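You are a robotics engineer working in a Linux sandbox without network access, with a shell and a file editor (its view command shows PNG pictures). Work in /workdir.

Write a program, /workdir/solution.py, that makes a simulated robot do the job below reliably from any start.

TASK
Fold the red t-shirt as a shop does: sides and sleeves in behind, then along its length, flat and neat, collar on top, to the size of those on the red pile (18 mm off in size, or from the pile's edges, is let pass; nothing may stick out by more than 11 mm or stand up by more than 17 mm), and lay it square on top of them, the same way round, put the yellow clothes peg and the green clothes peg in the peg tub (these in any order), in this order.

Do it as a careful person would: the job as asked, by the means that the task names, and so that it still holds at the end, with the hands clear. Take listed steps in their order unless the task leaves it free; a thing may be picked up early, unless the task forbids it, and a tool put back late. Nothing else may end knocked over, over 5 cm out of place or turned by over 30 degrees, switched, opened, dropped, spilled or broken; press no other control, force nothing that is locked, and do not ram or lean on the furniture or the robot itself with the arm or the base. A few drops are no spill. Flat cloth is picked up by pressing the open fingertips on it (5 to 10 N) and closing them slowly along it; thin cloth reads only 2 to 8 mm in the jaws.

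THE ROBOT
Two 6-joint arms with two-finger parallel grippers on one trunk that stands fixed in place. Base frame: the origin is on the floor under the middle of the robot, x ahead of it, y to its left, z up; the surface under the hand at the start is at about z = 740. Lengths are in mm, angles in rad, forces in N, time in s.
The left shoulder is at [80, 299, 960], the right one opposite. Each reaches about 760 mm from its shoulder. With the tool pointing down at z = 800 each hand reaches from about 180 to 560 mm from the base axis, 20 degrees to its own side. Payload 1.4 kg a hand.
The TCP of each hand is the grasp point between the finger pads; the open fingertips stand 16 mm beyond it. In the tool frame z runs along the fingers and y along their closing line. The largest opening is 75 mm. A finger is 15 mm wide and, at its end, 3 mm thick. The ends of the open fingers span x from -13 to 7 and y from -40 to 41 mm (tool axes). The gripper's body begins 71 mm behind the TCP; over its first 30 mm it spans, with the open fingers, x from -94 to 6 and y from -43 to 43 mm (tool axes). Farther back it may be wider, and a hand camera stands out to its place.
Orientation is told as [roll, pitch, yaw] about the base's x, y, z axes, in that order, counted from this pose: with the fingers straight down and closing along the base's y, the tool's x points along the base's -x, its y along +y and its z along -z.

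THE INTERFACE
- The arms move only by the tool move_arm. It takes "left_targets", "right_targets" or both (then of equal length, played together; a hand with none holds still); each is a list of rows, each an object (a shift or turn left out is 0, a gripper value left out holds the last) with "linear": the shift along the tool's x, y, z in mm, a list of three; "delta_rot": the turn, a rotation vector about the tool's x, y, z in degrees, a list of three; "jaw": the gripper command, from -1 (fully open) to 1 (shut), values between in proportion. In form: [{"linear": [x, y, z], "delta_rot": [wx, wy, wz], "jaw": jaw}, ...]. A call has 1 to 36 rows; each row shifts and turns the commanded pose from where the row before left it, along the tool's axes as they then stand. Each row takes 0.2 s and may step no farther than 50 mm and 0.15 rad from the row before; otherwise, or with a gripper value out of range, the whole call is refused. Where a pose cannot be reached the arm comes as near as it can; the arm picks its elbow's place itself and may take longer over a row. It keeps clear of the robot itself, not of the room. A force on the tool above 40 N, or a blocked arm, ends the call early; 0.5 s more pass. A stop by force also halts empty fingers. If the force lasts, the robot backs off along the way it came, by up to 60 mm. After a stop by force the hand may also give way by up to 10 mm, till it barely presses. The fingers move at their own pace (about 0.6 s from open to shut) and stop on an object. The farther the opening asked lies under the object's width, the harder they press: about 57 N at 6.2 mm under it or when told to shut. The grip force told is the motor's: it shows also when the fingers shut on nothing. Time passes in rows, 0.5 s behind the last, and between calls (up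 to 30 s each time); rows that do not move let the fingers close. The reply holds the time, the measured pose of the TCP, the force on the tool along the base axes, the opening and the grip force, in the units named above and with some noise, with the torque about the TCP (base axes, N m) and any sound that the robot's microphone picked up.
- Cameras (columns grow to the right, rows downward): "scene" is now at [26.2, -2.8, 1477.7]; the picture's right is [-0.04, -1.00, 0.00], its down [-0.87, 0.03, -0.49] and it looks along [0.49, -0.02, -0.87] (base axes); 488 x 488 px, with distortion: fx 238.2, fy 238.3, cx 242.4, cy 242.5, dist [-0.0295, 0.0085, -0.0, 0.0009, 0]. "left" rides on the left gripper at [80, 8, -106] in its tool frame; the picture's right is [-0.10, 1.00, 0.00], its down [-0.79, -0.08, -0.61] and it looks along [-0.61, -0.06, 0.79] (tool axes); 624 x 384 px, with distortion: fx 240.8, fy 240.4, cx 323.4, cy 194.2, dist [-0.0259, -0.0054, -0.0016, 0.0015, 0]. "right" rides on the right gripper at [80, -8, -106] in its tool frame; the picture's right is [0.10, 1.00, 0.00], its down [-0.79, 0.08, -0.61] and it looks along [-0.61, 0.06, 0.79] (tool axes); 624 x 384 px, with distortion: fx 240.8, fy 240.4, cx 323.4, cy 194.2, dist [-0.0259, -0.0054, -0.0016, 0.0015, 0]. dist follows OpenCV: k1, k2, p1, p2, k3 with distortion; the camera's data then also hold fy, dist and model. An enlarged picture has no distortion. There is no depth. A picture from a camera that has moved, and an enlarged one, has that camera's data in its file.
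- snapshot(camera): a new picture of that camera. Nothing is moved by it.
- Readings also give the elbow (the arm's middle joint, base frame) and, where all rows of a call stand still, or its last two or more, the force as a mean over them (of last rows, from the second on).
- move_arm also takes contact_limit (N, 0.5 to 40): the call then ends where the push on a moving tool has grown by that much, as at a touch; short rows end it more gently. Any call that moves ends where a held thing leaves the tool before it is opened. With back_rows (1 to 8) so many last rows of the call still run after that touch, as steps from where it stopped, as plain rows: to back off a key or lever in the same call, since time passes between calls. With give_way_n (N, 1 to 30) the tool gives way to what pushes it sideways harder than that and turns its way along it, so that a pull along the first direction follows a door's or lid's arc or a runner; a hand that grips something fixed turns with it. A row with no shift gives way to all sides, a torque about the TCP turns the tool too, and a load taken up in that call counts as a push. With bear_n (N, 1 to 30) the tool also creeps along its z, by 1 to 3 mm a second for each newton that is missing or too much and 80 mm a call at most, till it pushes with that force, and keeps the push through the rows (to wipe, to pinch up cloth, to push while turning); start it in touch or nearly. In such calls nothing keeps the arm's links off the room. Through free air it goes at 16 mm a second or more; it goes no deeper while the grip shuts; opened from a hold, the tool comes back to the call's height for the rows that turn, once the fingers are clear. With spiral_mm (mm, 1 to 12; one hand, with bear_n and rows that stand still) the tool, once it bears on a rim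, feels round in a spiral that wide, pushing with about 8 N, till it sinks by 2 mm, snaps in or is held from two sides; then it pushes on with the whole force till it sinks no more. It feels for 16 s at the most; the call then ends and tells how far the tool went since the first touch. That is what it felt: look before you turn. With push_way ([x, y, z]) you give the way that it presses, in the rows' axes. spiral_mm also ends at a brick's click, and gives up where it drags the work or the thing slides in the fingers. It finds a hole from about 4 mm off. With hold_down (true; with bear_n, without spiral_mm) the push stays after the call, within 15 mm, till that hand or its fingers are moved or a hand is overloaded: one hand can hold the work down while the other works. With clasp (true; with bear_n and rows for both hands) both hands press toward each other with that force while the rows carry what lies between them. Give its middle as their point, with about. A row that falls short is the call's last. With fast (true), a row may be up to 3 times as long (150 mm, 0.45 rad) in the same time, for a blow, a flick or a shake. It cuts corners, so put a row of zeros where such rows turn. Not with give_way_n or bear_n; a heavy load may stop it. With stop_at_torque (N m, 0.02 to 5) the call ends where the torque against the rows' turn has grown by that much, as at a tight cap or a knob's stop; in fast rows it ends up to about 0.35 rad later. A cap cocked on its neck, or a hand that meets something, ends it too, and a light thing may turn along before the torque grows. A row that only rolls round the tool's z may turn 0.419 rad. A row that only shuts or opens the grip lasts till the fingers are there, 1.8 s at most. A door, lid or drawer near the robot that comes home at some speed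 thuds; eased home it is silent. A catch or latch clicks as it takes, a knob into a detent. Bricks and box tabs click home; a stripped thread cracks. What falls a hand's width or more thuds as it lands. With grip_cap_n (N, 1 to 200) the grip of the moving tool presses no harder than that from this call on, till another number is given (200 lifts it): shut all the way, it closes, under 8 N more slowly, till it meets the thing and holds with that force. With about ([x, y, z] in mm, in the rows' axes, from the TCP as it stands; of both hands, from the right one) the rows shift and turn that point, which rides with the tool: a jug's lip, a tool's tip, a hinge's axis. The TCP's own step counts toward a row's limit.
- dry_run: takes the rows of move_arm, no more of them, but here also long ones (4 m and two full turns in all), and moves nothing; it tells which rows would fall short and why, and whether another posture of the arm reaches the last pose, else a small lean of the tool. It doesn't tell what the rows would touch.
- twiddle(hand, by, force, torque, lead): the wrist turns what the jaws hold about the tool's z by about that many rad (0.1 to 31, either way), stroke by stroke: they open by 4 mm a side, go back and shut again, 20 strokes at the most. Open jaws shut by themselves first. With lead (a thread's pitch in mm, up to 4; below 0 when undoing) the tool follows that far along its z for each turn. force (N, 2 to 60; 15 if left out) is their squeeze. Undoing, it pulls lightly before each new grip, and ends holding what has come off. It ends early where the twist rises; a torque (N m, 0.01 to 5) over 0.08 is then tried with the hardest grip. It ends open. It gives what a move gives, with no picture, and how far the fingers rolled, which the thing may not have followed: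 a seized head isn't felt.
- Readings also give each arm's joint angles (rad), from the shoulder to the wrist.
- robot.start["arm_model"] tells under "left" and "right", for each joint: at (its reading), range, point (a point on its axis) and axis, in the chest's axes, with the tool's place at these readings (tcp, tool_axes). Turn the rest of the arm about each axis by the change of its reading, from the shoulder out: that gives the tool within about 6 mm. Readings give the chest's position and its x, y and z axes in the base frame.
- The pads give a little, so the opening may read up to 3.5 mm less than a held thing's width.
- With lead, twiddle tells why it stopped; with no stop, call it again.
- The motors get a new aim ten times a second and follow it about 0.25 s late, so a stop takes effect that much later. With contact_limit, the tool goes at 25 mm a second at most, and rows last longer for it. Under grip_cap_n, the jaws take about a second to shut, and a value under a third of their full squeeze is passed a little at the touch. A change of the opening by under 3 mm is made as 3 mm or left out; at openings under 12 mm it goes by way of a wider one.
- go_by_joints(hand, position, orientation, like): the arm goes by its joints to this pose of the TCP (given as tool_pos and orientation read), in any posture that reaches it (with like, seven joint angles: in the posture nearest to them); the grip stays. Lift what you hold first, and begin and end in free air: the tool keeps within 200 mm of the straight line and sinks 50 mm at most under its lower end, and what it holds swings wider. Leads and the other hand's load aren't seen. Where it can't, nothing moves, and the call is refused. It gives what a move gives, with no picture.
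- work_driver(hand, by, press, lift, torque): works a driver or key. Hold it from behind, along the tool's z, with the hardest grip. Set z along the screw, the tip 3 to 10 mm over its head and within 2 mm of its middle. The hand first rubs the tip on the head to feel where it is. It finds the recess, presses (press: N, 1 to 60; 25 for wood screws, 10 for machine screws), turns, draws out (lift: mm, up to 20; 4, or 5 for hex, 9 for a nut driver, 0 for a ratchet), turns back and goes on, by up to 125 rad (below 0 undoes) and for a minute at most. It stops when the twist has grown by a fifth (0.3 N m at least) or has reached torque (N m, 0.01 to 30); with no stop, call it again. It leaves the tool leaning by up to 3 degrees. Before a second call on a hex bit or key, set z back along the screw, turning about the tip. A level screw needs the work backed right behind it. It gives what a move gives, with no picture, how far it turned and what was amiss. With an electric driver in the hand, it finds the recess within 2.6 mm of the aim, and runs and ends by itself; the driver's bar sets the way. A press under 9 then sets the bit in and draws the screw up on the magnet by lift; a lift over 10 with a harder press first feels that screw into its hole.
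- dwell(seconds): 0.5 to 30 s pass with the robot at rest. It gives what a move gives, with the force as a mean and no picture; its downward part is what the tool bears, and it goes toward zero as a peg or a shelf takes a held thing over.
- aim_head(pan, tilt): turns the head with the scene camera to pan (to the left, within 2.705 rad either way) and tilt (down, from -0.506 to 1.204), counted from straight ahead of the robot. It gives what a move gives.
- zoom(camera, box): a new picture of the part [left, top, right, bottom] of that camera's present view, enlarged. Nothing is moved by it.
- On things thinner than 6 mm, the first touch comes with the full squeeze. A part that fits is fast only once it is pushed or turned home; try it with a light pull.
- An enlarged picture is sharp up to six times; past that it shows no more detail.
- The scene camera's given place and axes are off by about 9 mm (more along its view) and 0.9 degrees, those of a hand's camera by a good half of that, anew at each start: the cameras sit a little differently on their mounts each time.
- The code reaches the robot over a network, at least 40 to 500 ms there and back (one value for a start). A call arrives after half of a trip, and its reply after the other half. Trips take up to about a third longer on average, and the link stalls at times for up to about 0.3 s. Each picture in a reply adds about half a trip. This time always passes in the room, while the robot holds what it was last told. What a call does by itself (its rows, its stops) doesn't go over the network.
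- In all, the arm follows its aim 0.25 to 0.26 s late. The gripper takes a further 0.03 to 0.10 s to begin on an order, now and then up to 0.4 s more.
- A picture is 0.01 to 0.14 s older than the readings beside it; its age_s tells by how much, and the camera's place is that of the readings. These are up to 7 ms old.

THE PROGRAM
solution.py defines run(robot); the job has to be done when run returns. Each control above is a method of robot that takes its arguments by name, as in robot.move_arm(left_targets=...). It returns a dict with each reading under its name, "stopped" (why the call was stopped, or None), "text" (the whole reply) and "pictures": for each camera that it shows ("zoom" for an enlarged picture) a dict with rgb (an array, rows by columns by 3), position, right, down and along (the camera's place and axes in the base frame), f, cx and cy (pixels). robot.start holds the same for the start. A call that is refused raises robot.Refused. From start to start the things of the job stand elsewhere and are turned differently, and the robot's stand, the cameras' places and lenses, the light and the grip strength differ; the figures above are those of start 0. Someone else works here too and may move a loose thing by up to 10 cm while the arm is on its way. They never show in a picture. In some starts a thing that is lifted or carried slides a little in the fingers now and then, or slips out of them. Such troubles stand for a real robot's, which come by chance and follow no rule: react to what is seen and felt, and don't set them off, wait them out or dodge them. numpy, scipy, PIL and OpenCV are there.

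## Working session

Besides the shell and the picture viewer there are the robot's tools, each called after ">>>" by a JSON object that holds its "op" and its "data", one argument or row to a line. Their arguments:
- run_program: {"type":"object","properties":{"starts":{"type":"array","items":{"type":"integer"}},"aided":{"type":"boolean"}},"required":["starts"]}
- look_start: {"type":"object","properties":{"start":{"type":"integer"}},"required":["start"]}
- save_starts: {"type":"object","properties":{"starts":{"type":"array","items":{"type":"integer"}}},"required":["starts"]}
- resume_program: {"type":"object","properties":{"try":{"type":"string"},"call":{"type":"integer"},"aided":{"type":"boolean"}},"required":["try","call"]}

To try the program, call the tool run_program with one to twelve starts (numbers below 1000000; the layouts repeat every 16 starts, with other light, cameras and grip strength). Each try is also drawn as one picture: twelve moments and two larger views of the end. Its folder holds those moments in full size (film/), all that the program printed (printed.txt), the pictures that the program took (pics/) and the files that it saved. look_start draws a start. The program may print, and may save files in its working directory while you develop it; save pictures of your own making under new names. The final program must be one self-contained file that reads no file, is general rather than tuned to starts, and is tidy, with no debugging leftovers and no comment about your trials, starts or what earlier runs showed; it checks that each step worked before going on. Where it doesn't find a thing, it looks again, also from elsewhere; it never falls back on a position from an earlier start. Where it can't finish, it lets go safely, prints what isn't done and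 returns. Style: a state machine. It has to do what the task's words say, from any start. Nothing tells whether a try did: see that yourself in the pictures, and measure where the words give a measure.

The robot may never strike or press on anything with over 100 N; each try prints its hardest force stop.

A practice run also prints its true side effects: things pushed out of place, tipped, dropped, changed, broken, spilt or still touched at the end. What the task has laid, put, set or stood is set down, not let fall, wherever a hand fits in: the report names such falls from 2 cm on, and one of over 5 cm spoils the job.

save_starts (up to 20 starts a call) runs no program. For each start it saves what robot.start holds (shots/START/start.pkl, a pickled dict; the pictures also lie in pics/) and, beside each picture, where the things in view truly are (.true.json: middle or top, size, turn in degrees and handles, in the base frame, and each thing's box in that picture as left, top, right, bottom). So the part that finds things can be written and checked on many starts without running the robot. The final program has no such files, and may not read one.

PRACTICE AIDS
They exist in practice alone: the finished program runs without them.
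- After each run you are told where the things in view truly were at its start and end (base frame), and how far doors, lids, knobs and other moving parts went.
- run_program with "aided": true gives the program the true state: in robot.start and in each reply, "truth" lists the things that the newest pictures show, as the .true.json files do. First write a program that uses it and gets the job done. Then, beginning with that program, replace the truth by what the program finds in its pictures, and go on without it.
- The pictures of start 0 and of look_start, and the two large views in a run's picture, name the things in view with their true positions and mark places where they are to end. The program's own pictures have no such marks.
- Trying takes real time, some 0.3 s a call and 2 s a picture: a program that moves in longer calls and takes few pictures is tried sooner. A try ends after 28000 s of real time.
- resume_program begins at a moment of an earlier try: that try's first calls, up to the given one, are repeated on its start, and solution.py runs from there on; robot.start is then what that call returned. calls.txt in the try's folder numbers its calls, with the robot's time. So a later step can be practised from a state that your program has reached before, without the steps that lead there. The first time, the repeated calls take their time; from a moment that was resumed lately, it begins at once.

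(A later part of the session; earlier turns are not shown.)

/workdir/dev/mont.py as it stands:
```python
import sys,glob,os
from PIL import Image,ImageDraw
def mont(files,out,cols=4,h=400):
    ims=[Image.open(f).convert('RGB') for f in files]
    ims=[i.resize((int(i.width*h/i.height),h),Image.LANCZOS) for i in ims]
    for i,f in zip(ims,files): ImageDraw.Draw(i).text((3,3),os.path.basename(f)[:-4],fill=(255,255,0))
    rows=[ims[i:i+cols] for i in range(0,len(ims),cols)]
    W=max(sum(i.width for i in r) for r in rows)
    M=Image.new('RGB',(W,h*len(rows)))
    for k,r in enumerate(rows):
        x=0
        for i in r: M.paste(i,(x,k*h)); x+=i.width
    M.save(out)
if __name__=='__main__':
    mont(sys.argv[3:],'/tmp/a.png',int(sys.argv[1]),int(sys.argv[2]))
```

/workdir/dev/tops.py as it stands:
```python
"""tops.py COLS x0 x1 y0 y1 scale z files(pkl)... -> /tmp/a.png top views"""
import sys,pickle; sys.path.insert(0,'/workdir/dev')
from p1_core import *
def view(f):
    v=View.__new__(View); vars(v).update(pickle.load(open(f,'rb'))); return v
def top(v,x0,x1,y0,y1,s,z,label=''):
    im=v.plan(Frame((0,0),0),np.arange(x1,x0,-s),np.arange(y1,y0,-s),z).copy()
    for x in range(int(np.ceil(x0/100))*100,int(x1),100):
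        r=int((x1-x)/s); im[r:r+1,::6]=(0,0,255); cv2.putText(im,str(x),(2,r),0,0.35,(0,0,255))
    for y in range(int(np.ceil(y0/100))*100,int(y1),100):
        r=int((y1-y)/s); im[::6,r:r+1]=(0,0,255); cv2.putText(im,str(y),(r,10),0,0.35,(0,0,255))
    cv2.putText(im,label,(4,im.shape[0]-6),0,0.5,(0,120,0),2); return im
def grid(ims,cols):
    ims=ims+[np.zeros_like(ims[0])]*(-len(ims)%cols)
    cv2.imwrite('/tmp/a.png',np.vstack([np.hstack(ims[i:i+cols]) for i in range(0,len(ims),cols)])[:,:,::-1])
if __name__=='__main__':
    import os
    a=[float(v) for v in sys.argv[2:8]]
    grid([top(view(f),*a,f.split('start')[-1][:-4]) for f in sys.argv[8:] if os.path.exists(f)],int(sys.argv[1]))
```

View /tmp/b.png

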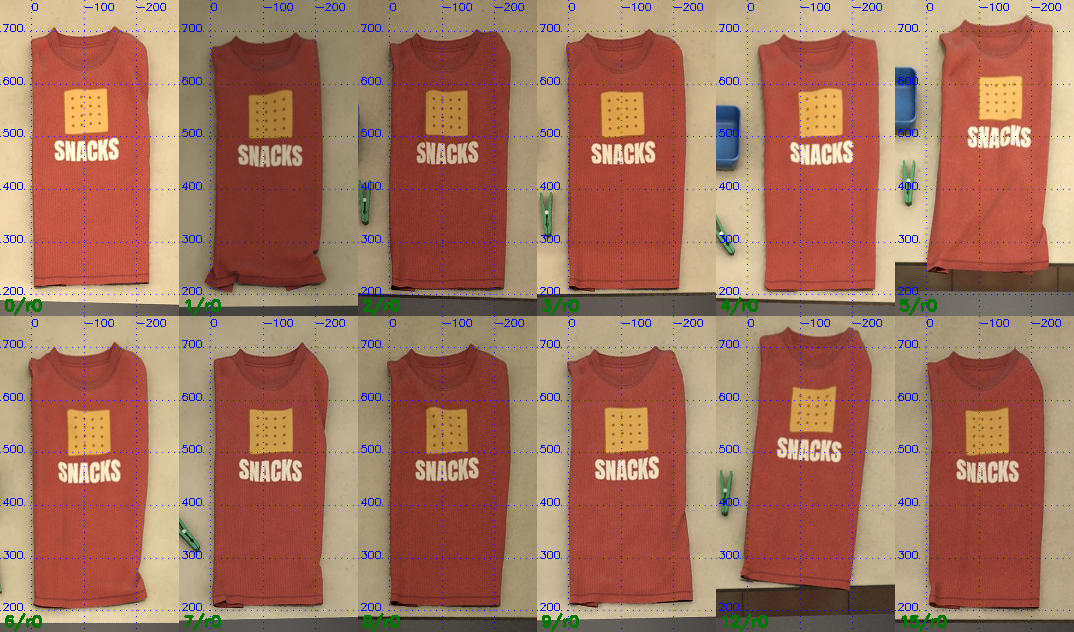

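View /tmp/a.png

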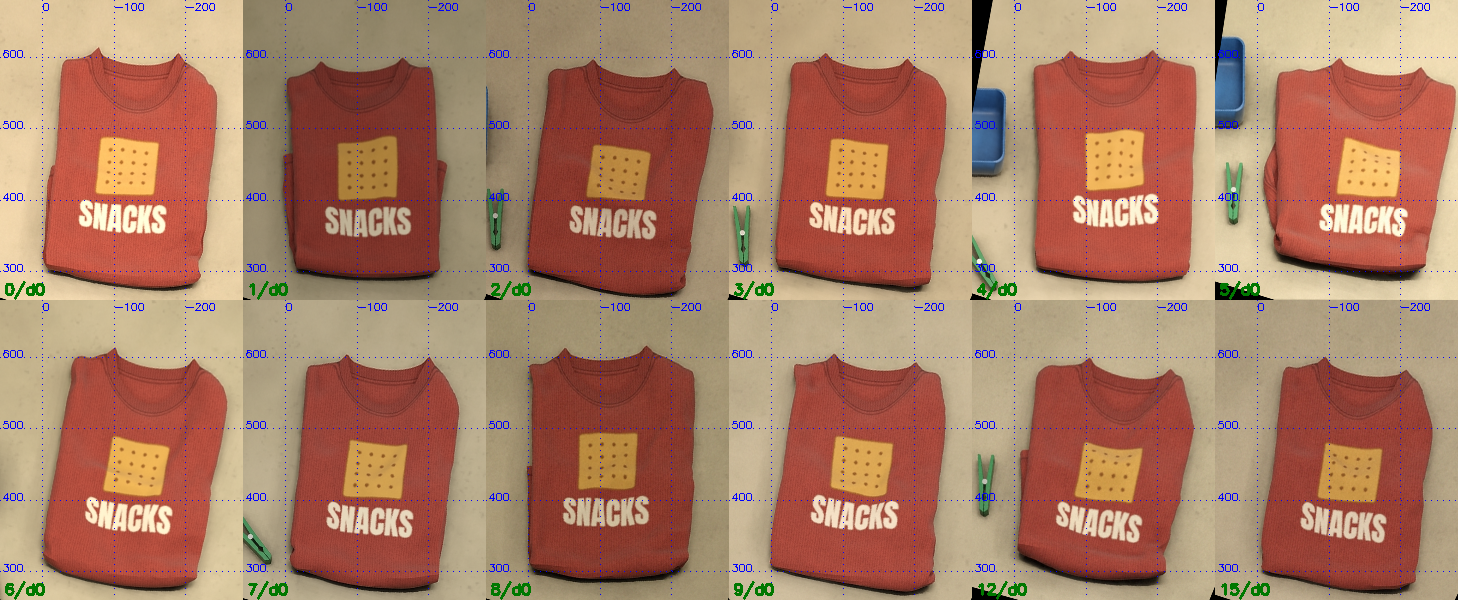

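```bash
cd /workdir && python3 dev/tops.py 5 200 560 -290 70 1.1 752 runs/025_start{1,4,5,8,12}/e0.pkl && cp /tmp/a.png /tmp/c.png; python3 dev/tops.py 5 160 520 -540 -180 1.1 790 runs/025_start{1,4,5,8,12}/f4.pkl; python3 -c "
import cv2,numpy as np
a=cv2.imread('/tmp/c.png');b=cv2.imread('/tmp/a.png');b=cv2.copyMakeBorder(b,0,0,0,a.shape[1]-b.shape[1],0);cv2.imwrite('/tmp/b.png',np.vstack([a,b]))"; python3 dev/mont.py 4 290 runs/025_start12/{d1left,d1right,d2left,d2right,d2,d3,d4,d4left,f1left,f1right,f2left,f2right,f2,f3,f3left,f3right}.jpg; for s in 4 8 12; do grep -h "^\(r0\|d0\|d4\|e0\|f2\|f4\) truth" runs/025_start$s/log.txt | sed -E "s/'corners.*'top_z'/top/; s/\.0//g"; done
```

```text
r0 truth {'centre': [472, -127, 746], top: 764, 'own_corners': [[212, -87, 742], [222, -160, 741], [600, -82, 741], [601, -158, 745]], 'lies_open': 0.56, 'neck': [687, -112, 742]}
d0 truth {'centre': [432, -130, 750], top: 772, 'own_corners': [[456, -78, 743], [442, -167, 748], [519, -90, 741], [513, -165, 745]], 'lies_open': 0.37, 'neck': [601, -123, 742]}
d4 truth {'centre': [313, -127, 753], top: 785, 'own_corners': [[462, -73, 755], [444, -172, 751], [251, -212, 751], [260, -22, 746]], 'lies_open': 0.3, 'neck': [425, -128, 749]}
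e0 truth {'centre': [312, -127, 753], top: 786, 'own_corners': [[461, -75, 753], [443, -172, 751], [250, -212, 751], [260, -22, 746]], 'lies_open': 0.3, 'neck': [425, -128, 748]}
f2 truth {'centre': [235, -192, 902], top: 1033, 'own_corners': [[267, -118, 1006], [281, -244, 1010], [232, -278, 853], [223, -94, 828]], 'lies_open': 0.1, 'neck': [258, -187, 1008]}
f4 truth {'centre': [318, -369, 796], top: 835, 'own_corners': [[425, -271, 801], [457, -386, 786], [297, -462, 791], [218, -296, 780]], 'lies_open': 0.27, 'neck': [416, -335, 795]}
r0 truth {'centre': [474, -105, 746], top: 766, 'own_corners': [[213, -48, 742], [227, -134, 741], [604, -84, 741], [601, -146, 745]], 'lies_open': 0.58, 'neck': [690, -91, 742]}
d0 truth {'centre': [434, -109, 749], top: 778, 'own_corners': [[459, -35, 743], [435, -175, 748], [522, -90, 741], [515, -149, 745]], 'lies_open': 0.39, 'neck': [607, -101, 742]}
d4 truth {'centre': [329, -106, 752], top: 781, 'own_corners': [[459, -35, 751], [440, -178, 750], [335, -163, 749], [281, 5, 741]], 'lies_open': 0.31, 'neck': [449, -100, 746]}
e0 truth {'centre': [330, -105, 752], top: 785, 'own_corners': [[464, -27, 752], [441, -178, 747], [335, -163, 749], [282, 7, 741]], 'lies_open': 0.32, 'neck': [451, -101, 745]}
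f2 truth {'centre': [263, -183, 857], top: 990, 'own_corners': [[269, -89, 946], [297, -245, 960], [274, -234, 868], [281, -53, 775]], 'lies_open': 0.11, 'neck': [298, -161, 955]}
f4 truth {'centre': [291, -375, 797], top: 832, 'own_corners': [[352, -272, 789], [410, -423, 790], [307, -440, 801], [202, -278, 741]], 'lies_open': 0.25, 'neck': [380, -342, 784]}
r0 truth {'centre': [503, -121, 747], top: 765, 'own_corners': [[261, -8, 742], [249, -119, 742], [633, -88, 741], [627, -185, 756]], 'lies_open': 0.55, 'neck': [719, -147, 742]}
d0 truth {'centre': [418, -127, 752], top: 780, 'own_corners': [[470, -37, 747], [435, -168, 750], [488, -105, 741], [485, -168, 745]], 'lies_open': 0.35, 'neck': [573, -168, 742]}
d4 truth {'centre': [359, -110, 755], top: 791, 'own_corners': [[479, -32, 757], [439, -177, 749], [367, -112, 745], [421, -102, 745]], 'lies_open': 0.27, 'neck': [470, -149, 750]}
e0 truth {'centre': [357, -108, 755], top: 787, 'own_corners': [[478, -28, 756], [438, -174, 749], [364, -109, 745], [421, -101, 745]], 'lies_open': 0.29, 'neck': [473, -144, 742]}
f2 truth {'centre': [262, -171, 897], top: 999, 'own_corners': [[275, -81, 971], [288, -224, 972], [268, -163, 899], [295, -180, 908]], 'lies_open': 0.1, 'neck': [310, -194, 960]}
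f4 truth {'centre': [340, -367, 796], top: 825, 'own_corners': [[414, -251, 795], [440, -400, 792], [347, -356, 791], [378, -367, 789]], 'lies_open': 0.26, 'neck': [439, -367, 784]}
```

View /tmp/b.png

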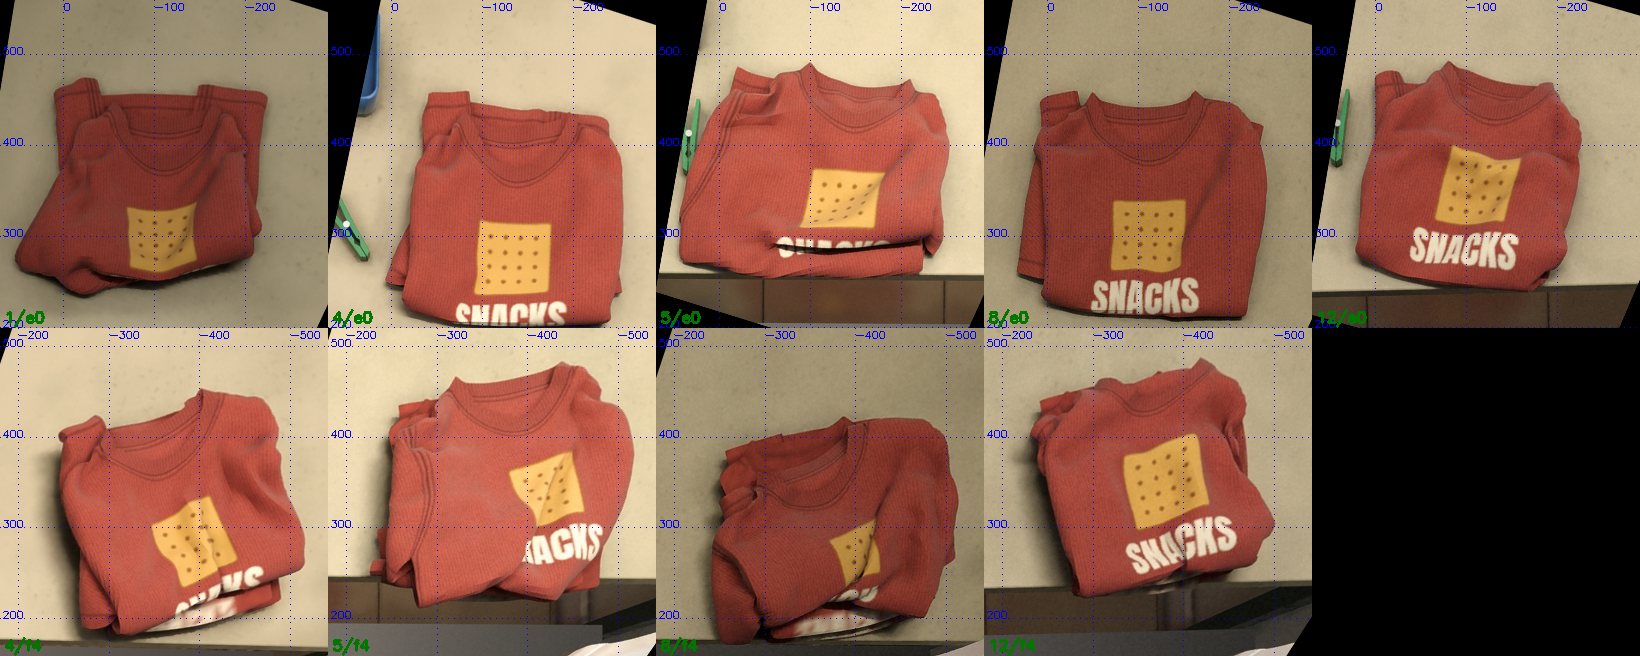

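View /tmp/a.png

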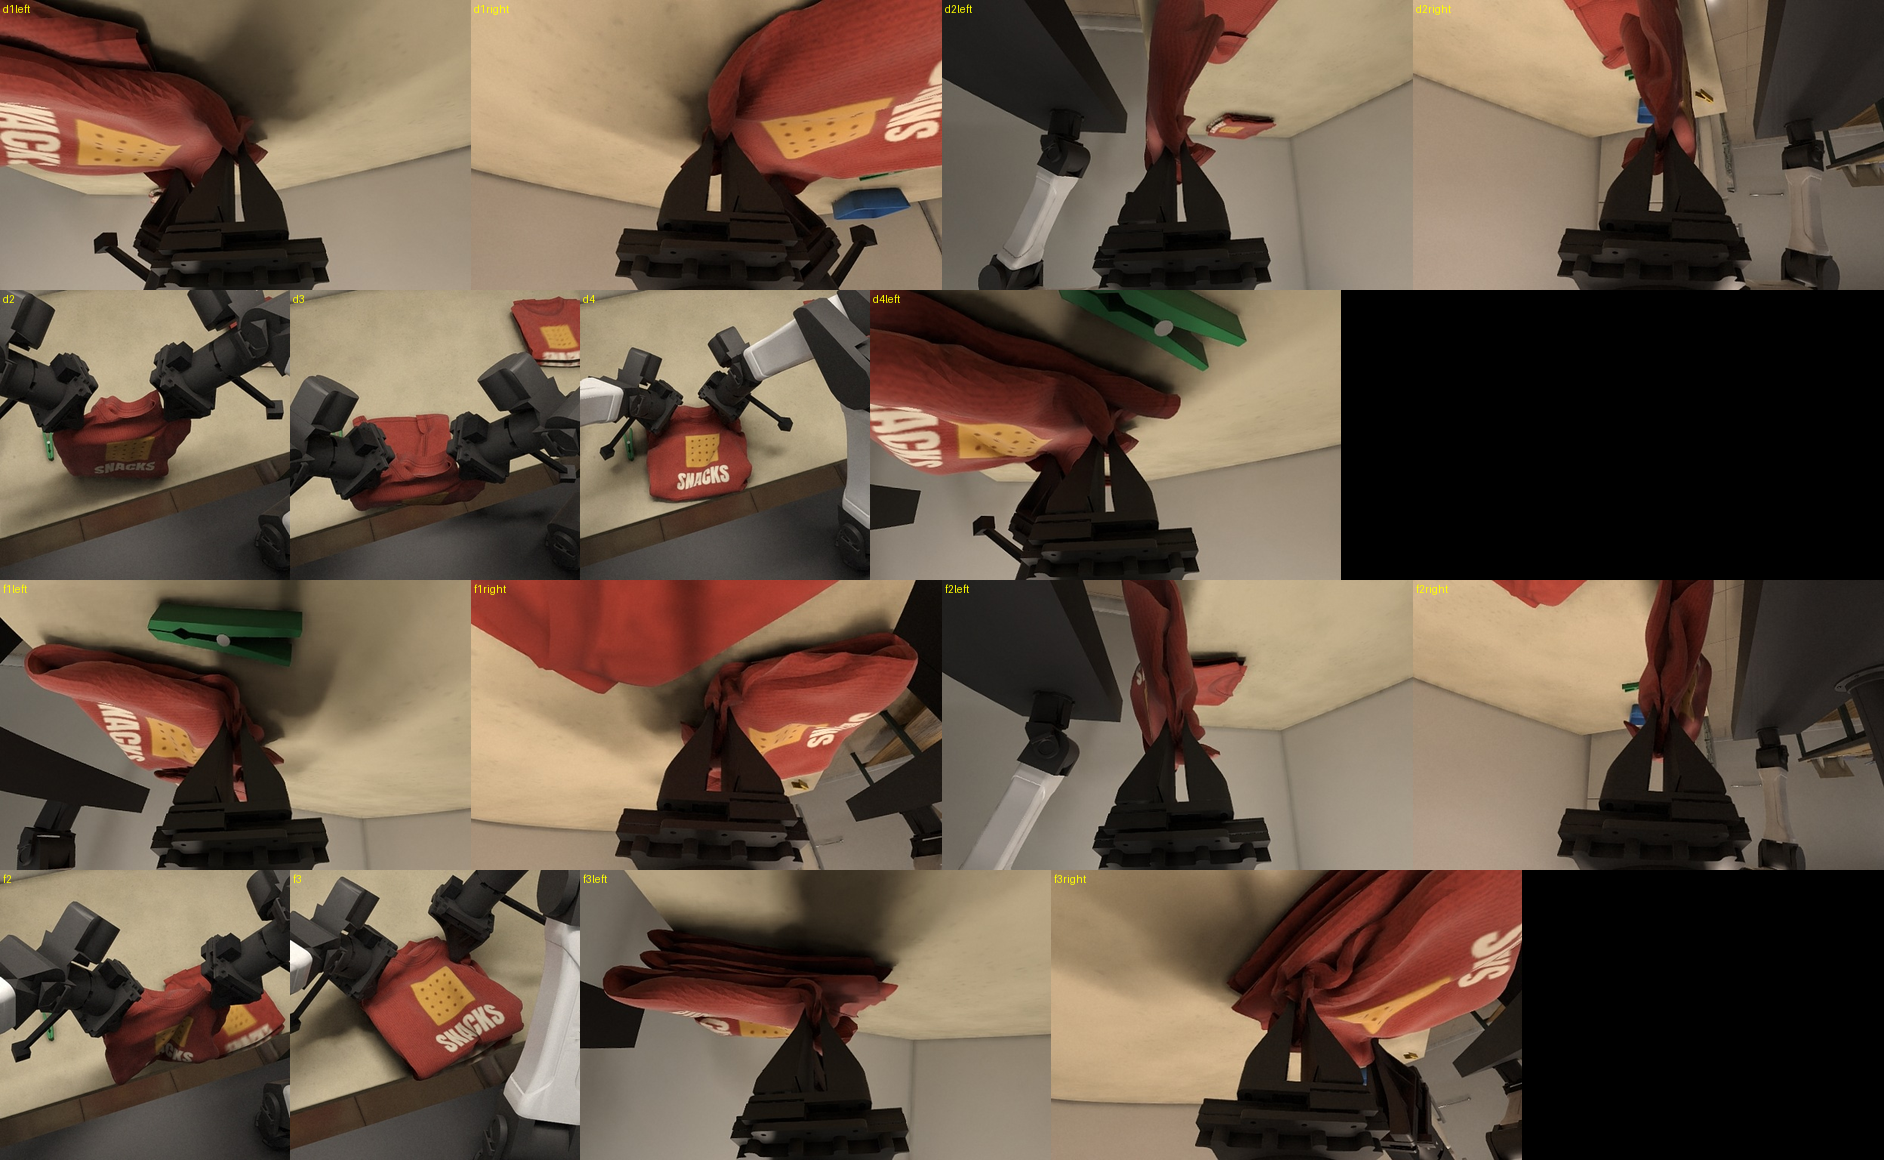

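```bash
cd /workdir
for s in 0 1 2 3 4 5 6 7 8 9 12 15; do echo $s $(stat -c '%y' runs/025_start$s/{solution.py,state_setup.pkl,state_tuck.pkl,log.txt,film.png} | cut -c12-19); done; for s in 0 12 1; do grep "^trouble" runs/025_start$s/log.txt | cut -c1-420; done; for s in 4 5; do sed -n '/===== return_pile/,$p' runs/025_start$s/log.txt | cut -c1-190 | grep -v truth; done; for s in 1 4 5 8 12; do echo $s; grep -h "^piles\|pile off\|drag miss" runs/025_start$s/log.txt | sed -E 's/([0-9]\.[0-9])[0-9]+/\1/g; s/\.0//g'; done
```

```text
0 13:38:13 13:38:14 13:51:51 14:05:34 00:00:00
1 13:38:13 13:38:14 13:51:47 14:09:31 00:00:00
2 13:39:03 13:39:04 13:56:00 14:10:06 00:00:00
3 13:38:13 13:38:14 13:51:30 14:05:07 00:00:00
4 13:38:59 13:39:00 13:56:54 14:16:19 00:00:00
5 13:39:08 13:39:09 13:53:53 14:20:29 00:00:00
6 13:38:13 13:38:14 13:51:59 14:08:30 00:00:00
7 13:38:09 13:38:11 13:52:22 14:06:59 00:00:00
8 13:38:52 13:38:53 13:52:13 14:12:47 00:00:00
9 13:38:12 13:38:13 13:52:55 14:05:59 00:00:00
12 13:38:55 13:38:56 13:53:05 14:16:12 00:00:00
15 13:39:08 13:39:09 13:54:53 14:07:03 00:00:00
trouble right hand would fall short: row 6, 7 (row 6: the arm would meet the robot's body; short by 7.0 mm and 0.0 rad; no clear posture reaches the last pose from here; it does with the tool turned by [-0.227, 0.122, 0.035] rad about the base axes)
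trouble right hand would fall short: row 5 (row 5: the arm would meet the robot's body; short by 19.0 mm and 0.07 rad; no clear posture reaches the last pose from here; it does with the tool turned by [-0.244, 0.052, -0.105] rad about the base axes)
trouble left hand would fall short: row 9 (row 9: the arm would meet the other arm; short by 4.0 mm and 0.017 rad; no clear posture reaches the last pose from here; it does with the tool turned by [-0.122, 0.157, -0.175] rad about the base axes)
===== return_pile 214
  #216 t=254.8 move_arm 15  l:w72.5 F[0.7, -2.5, 0.2]  
  #218 t=257.6 move_arm 10  l:w72.5 F[-0.7, 2.6, 1.2]  
  #219 t=257.6 snapshot  {'camera': 'left'}   
  #221 t=260.1 move_arm 9  l:w72.5 F[2.1, -4.8, -1.1] stopped in row 8 (left hand): the force on the tool passed its limit at 40 N (the readings are from after the stop); the commanded pose 
trouble stopped in row 8 (left hand): the force on the tool passed its limit at 40 N (the readings are from after the stop); the commanded pose is now the measured one
  #222 t=260.1 snapshot  {'camera': 'scene'}   
===== return_pile 242
  #244 t=306.2 move_arm 17  l:w72.5 F[-1.9, 2.7, -1.2]  
  #246 t=309.1 move_arm 10  l:w72.3 F[-0.5, 1.3, 1.8]  
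  #247 t=309.1 snapshot  {'camera': 'left'}   
  #249 t=311.9 move_arm 9  l:w71.5 F[-2.4, 3.9, 8.8]  
left at [ 364.5 -380.9  786.6] err [ 6.3 -6.8 38.6] w 71.5 tool z [  4.4 -93.9 -34.1]
  #251 t=314.5 move_arm 9  l:w71.5 F[-0.2, -1.1, 0.2]  
  #253 t=319.1 move_arm 19  l:w71.5 F[0.0, -0.6, 0.0]  
  #255 t=323.7 move_arm 19  r:w72.0 F[-0.7, -0.3, 0.1]  
  #257 t=326.4 move_arm 9  r:w72.0 F[-1.4, 0.2, 1.4]  
  #258 t=326.4 snapshot  {'camera': 'right'}   
  #260 t=329.6 move_arm 15  r:w72.0 F[2.4, -1.2, 0.6] stopped in row 12 (right hand): the force on the tool passed its limit at 40 N (the readings are from after the stop); the commanded pos
trouble stopped in row 12 (right hand): the force on the tool passed its limit at 40 N (the readings are from after the stop); the commanded pose is now the measured one
  #261 t=329.6 snapshot  {'camera': 'scene'}   
1
piles [([358, -585, 771], -85), ([360, -590, 750], -88)]
drag miss [-14.6  11.5] [ 1.3 -4.3 10.5]
piles [([327, -397, 771], -84), ([336, -429, 750], -87)]
piles [([320, -336, 771], -76), ([332, -363, 750], -80)]
pile off target [-14.8  26.7] 6.4
4
piles [([370, -723, 771], -92), ([367, -733, 750], -95)]
drag miss [-18.8  20.2] [ 0.9 -4.6 13. ]
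piles [([327, -419, 771], -86), ([337, -445, 750], -87)]
piles [([324, -366, 771], -77), ([337, -387, 750], -78)]
pile off target [-14.9  20.2] 3.5
piles [([323, -367, 771], -76), ([336, -387, 750], -77)]
5
piles [([457, -684, 771], -110), ([452, -689, 750], -113)]
drag miss [-5.6  5.5] [ 2.1 -4.1 14.1]
piles [([349, -430, 771], -83), ([358, -439, 750], -86)]
piles [([342, -373, 771], -79), ([351, -378, 750], -82)]
pile off target [-5.1  9.2] 2.5
piles [([327, -360, 771], -85), ([343, -399, 750], -89)]
8
piles [([361, -420, 771], -88), ([359, -427, 750], -91)]
drag miss [-42.5  15.7] [ 3.4 -0.7 10.5]
piles [([306, -402, 771], -85), ([308, -406, 750], -87)]
piles [([316, -374, 771], -76), ([319, -375, 750], -78)]
pile off target [-22.2   0.2] 5.6
piles [([316, -374, 771], -76), ([319, -375, 750], -78)]
drag miss [ 29.7 -20.9] [-3.4  2.6  6.5]
piles [([366, -416, 771], -80), ([369, -417, 750], -82)]
12
piles [([593, -609, 771], -102), ([589, -622, 750], -104)]
drag miss [-9.3  0.4] [ 2.6 -2.3 15.1]
piles [([355, -419, 771], -85), ([358, -424, 750], -87)]
piles [([352, -363, 771], -80), ([355, -364, 750], -82)]
pile off target [-3.1  2.4] 3.4
piles [([352, -363, 771], -80), ([355, -364, 750], -82)]
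```

```bash
cd /workdir && python3 dev/mont.py 4 290 runs/025_start{4,5}/shove1right.jpg runs/025_start{4,5}/shove-1right.jpg runs/025_start{0,3}/c2left.jpg runs/025_start{2,6}/d2right.jpg runs/025_start{2,6,3,7,15,0}/d2.jpg; tail -5 runs/025_start8/calls.txt | cut -c1-200
```

```text
234 265.4 s move_arm
235 265.4 s snapshot
236 265.6 s dry_run
237 268.5 s move_arm
238 268.6 s zoomTraceback (most recent call last):
  File "/workdir/dev/mont.py", line 15, in <module>
    mont(sys.argv[3:],'/tmp/a.png',int(sys.argv[1]),int(sys.argv[2]))
    ~~~~^^^^^^^^^^^^^^^^^^^^^^^^^^^^^^^^^^^^^^^^^^^^^^^^^^^^^^^^^^^^^
  File "/workdir/dev/mont.py", line 4, in mont
    ims=[Image.open(f).convert('RGB') for f in files]
         ~~~~~~~~~~^^^
    fp = builtins.open(filename, "rb")
FileNotFoundError: [Errno 2] No such file or directory: 'runs/025_start4/shove1right.jpg'
```

View /tmp/a.png

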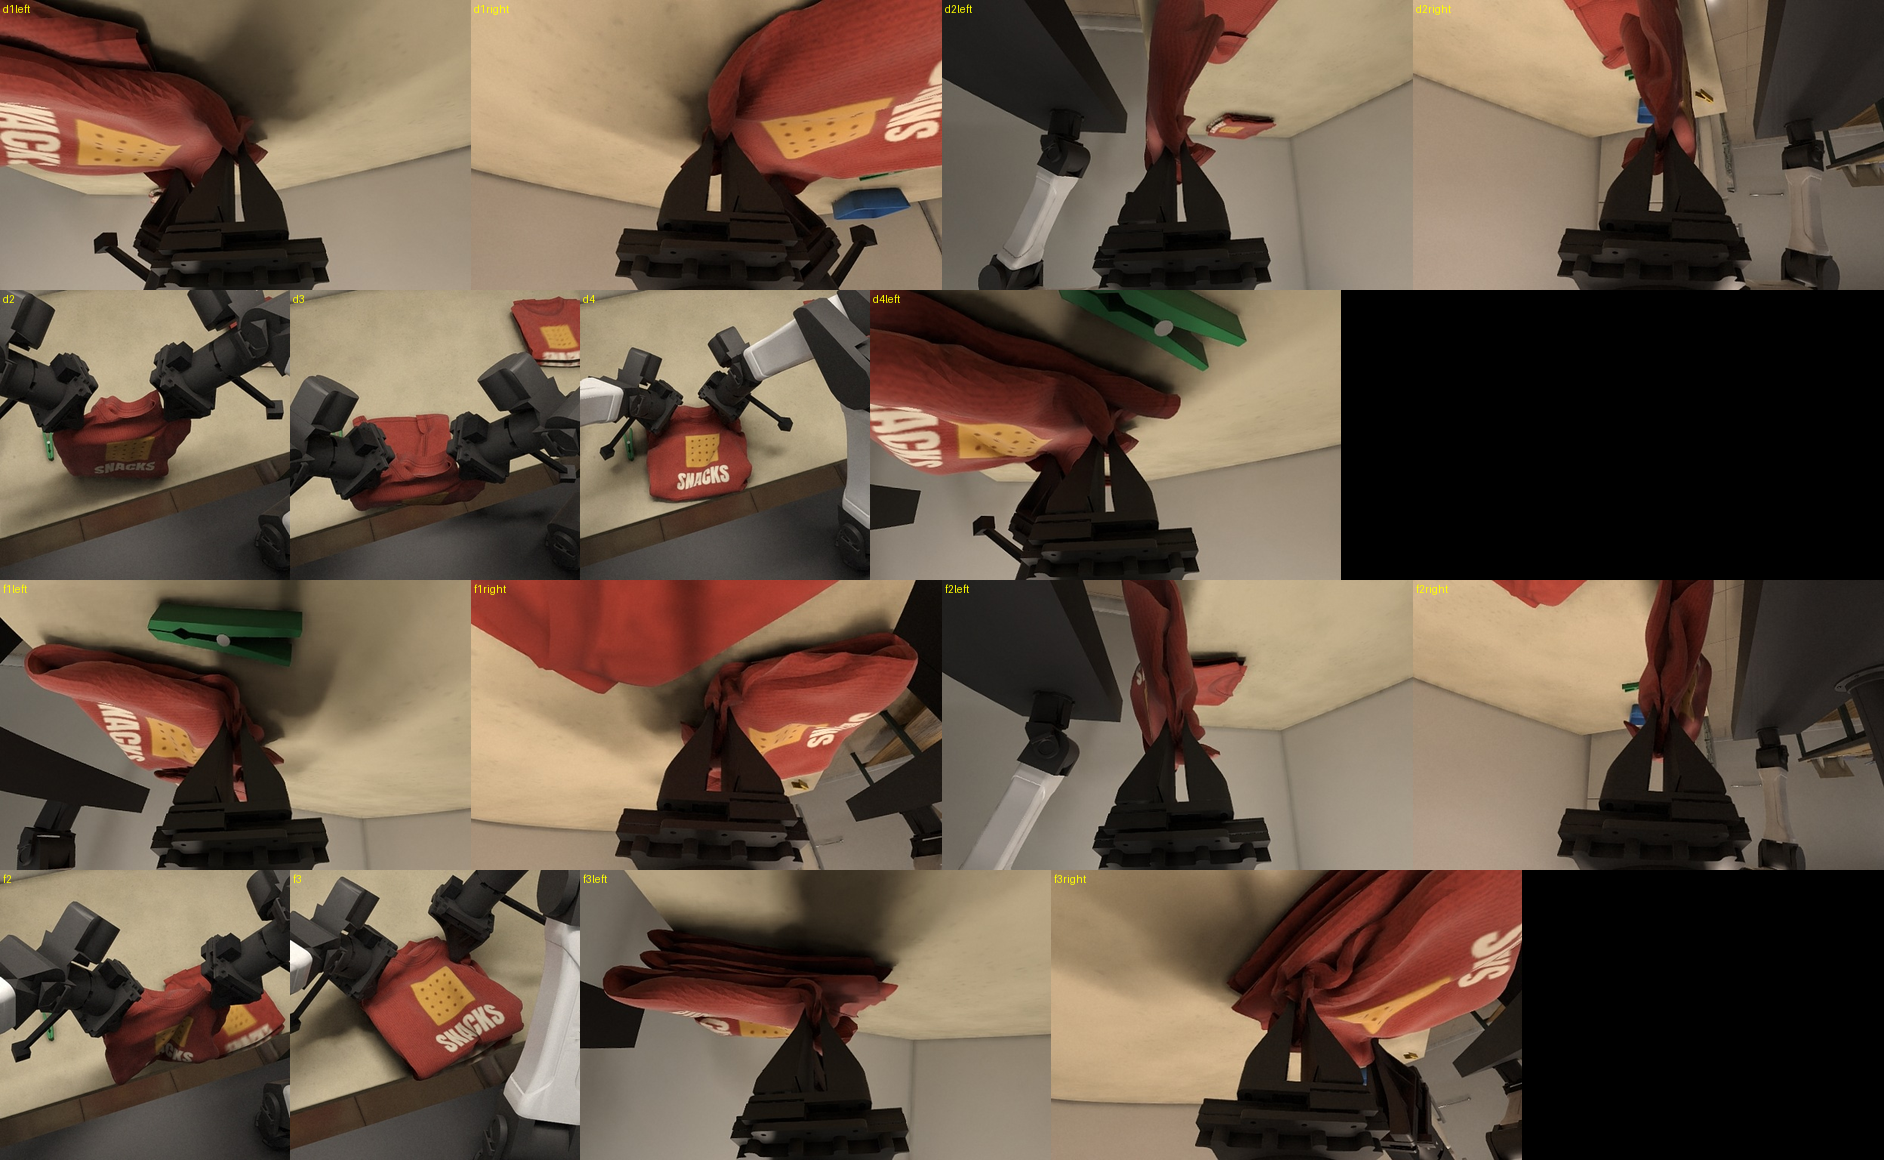

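```bash
cd /workdir && ls -la . dev
```

```text
.:
total 96
drwxr-xr-x   7 agent agent  4096 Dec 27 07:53 .
drwxr-xr-x  22 root  root   4096 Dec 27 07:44 ..
drwxr-xr-x   2 agent agent  4096 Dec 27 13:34 dev
drwxr-xr-x   2 agent agent  4096 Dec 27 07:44 pics
drwxr-xr-x 122 agent agent  4096 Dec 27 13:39 runs
drwxr-xr-x  18 agent agent  4096 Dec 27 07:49 shots
-rw-r--r--   1 agent agent 68205 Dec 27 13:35 solution.py
drwxr-xr-x   3 agent agent  4096 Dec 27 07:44 start0

dev:
total 1560
drwxr-xr-x 2 agent agent    4096 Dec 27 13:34 .
drwxr-xr-x 7 agent agent    4096 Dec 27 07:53 ..
-rw-r--r-- 1 agent agent    3596 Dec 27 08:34 cal.py
-rw-r--r-- 1 agent agent 1296159 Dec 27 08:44 cal2.pkl
-rw-r--r-- 1 agent agent    3478 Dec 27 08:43 cal2.py
-rw-r--r-- 1 agent agent    2403 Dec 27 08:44 cal3.py
-rw-r--r-- 1 agent agent    1491 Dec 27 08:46 cal4.py
-rw-r--r-- 1 agent agent    2254 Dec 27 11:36 clear.py
-rw-r--r-- 1 agent agent    1601 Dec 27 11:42 clear2.py
-rw-r--r-- 1 agent agent    2416 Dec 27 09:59 devlog.py
-rw-r--r-- 1 agent agent    3241 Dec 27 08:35 e1.py
-rw-r--r-- 1 agent agent     385 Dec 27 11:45 e10.py
-rw-r--r-- 1 agent agent   20955 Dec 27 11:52 e11.py
-rw-r--r-- 1 agent agent   17149 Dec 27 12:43 e12.py
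-rw-r--r-- 1 agent agent   26505 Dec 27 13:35 e13.py
-rw-r--r-- 1 agent agent    5958 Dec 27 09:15 e2.py
-rw-r--r-- 1 agent agent     900 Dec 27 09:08 e3.py
-rw-r--r-- 1 agent agent    6054 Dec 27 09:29 e4.py
-rw-r--r-- 1 agent agent    1511 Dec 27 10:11 e5.py
-rw-r--r-- 1 agent agent   14678 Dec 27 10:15 e6.py
-rw-r--r-- 1 agent agent   17415 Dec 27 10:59 e7.py
-rw-r--r-- 1 agent agent    1772 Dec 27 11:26 e8.py
-rw-r--r-- 1 agent agent    1989 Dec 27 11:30 e9.py
-rw-r--r-- 1 agent agent    1526 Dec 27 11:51 fake.py
-rw-r--r-- 1 agent agent     886 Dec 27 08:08 kin.py
-rw-r--r-- 1 agent agent    1979 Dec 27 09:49 layouts.py
-rw-r--r-- 1 agent agent    2712 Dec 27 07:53 lib0.py
-rw-r--r-- 1 agent agent    1561 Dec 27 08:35 lib1.py
-rw-r--r-- 1 agent agent     668 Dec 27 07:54 mont.py
-rw-r--r-- 1 agent agent   32984 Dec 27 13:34 p1_core.py
-rw-r--r-- 1 agent agent    6300 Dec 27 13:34 p2_cloth.py
-rw-r--r-- 1 agent agent    1290 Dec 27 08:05 rect.py
-rw-r--r-- 1 agent agent    1456 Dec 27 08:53 t_cal.py
-rw-r--r-- 1 agent agent    2838 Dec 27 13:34 t_fake.py
-rw-r--r-- 1 agent agent     966 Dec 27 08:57 t_ik.py
-rw-r--r-- 1 agent agent     846 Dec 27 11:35 t_probe.py
-rw-r--r-- 1 agent agent     870 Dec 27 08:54 t_reach.py
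-rw-r--r-- 1 agent agent     960 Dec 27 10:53 t_sh.py
-rw-r--r-- 1 agent agent    1247 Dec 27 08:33 tmpl.py
-rw-r--r-- 1 agent agent    1117 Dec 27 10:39 tops.py
```

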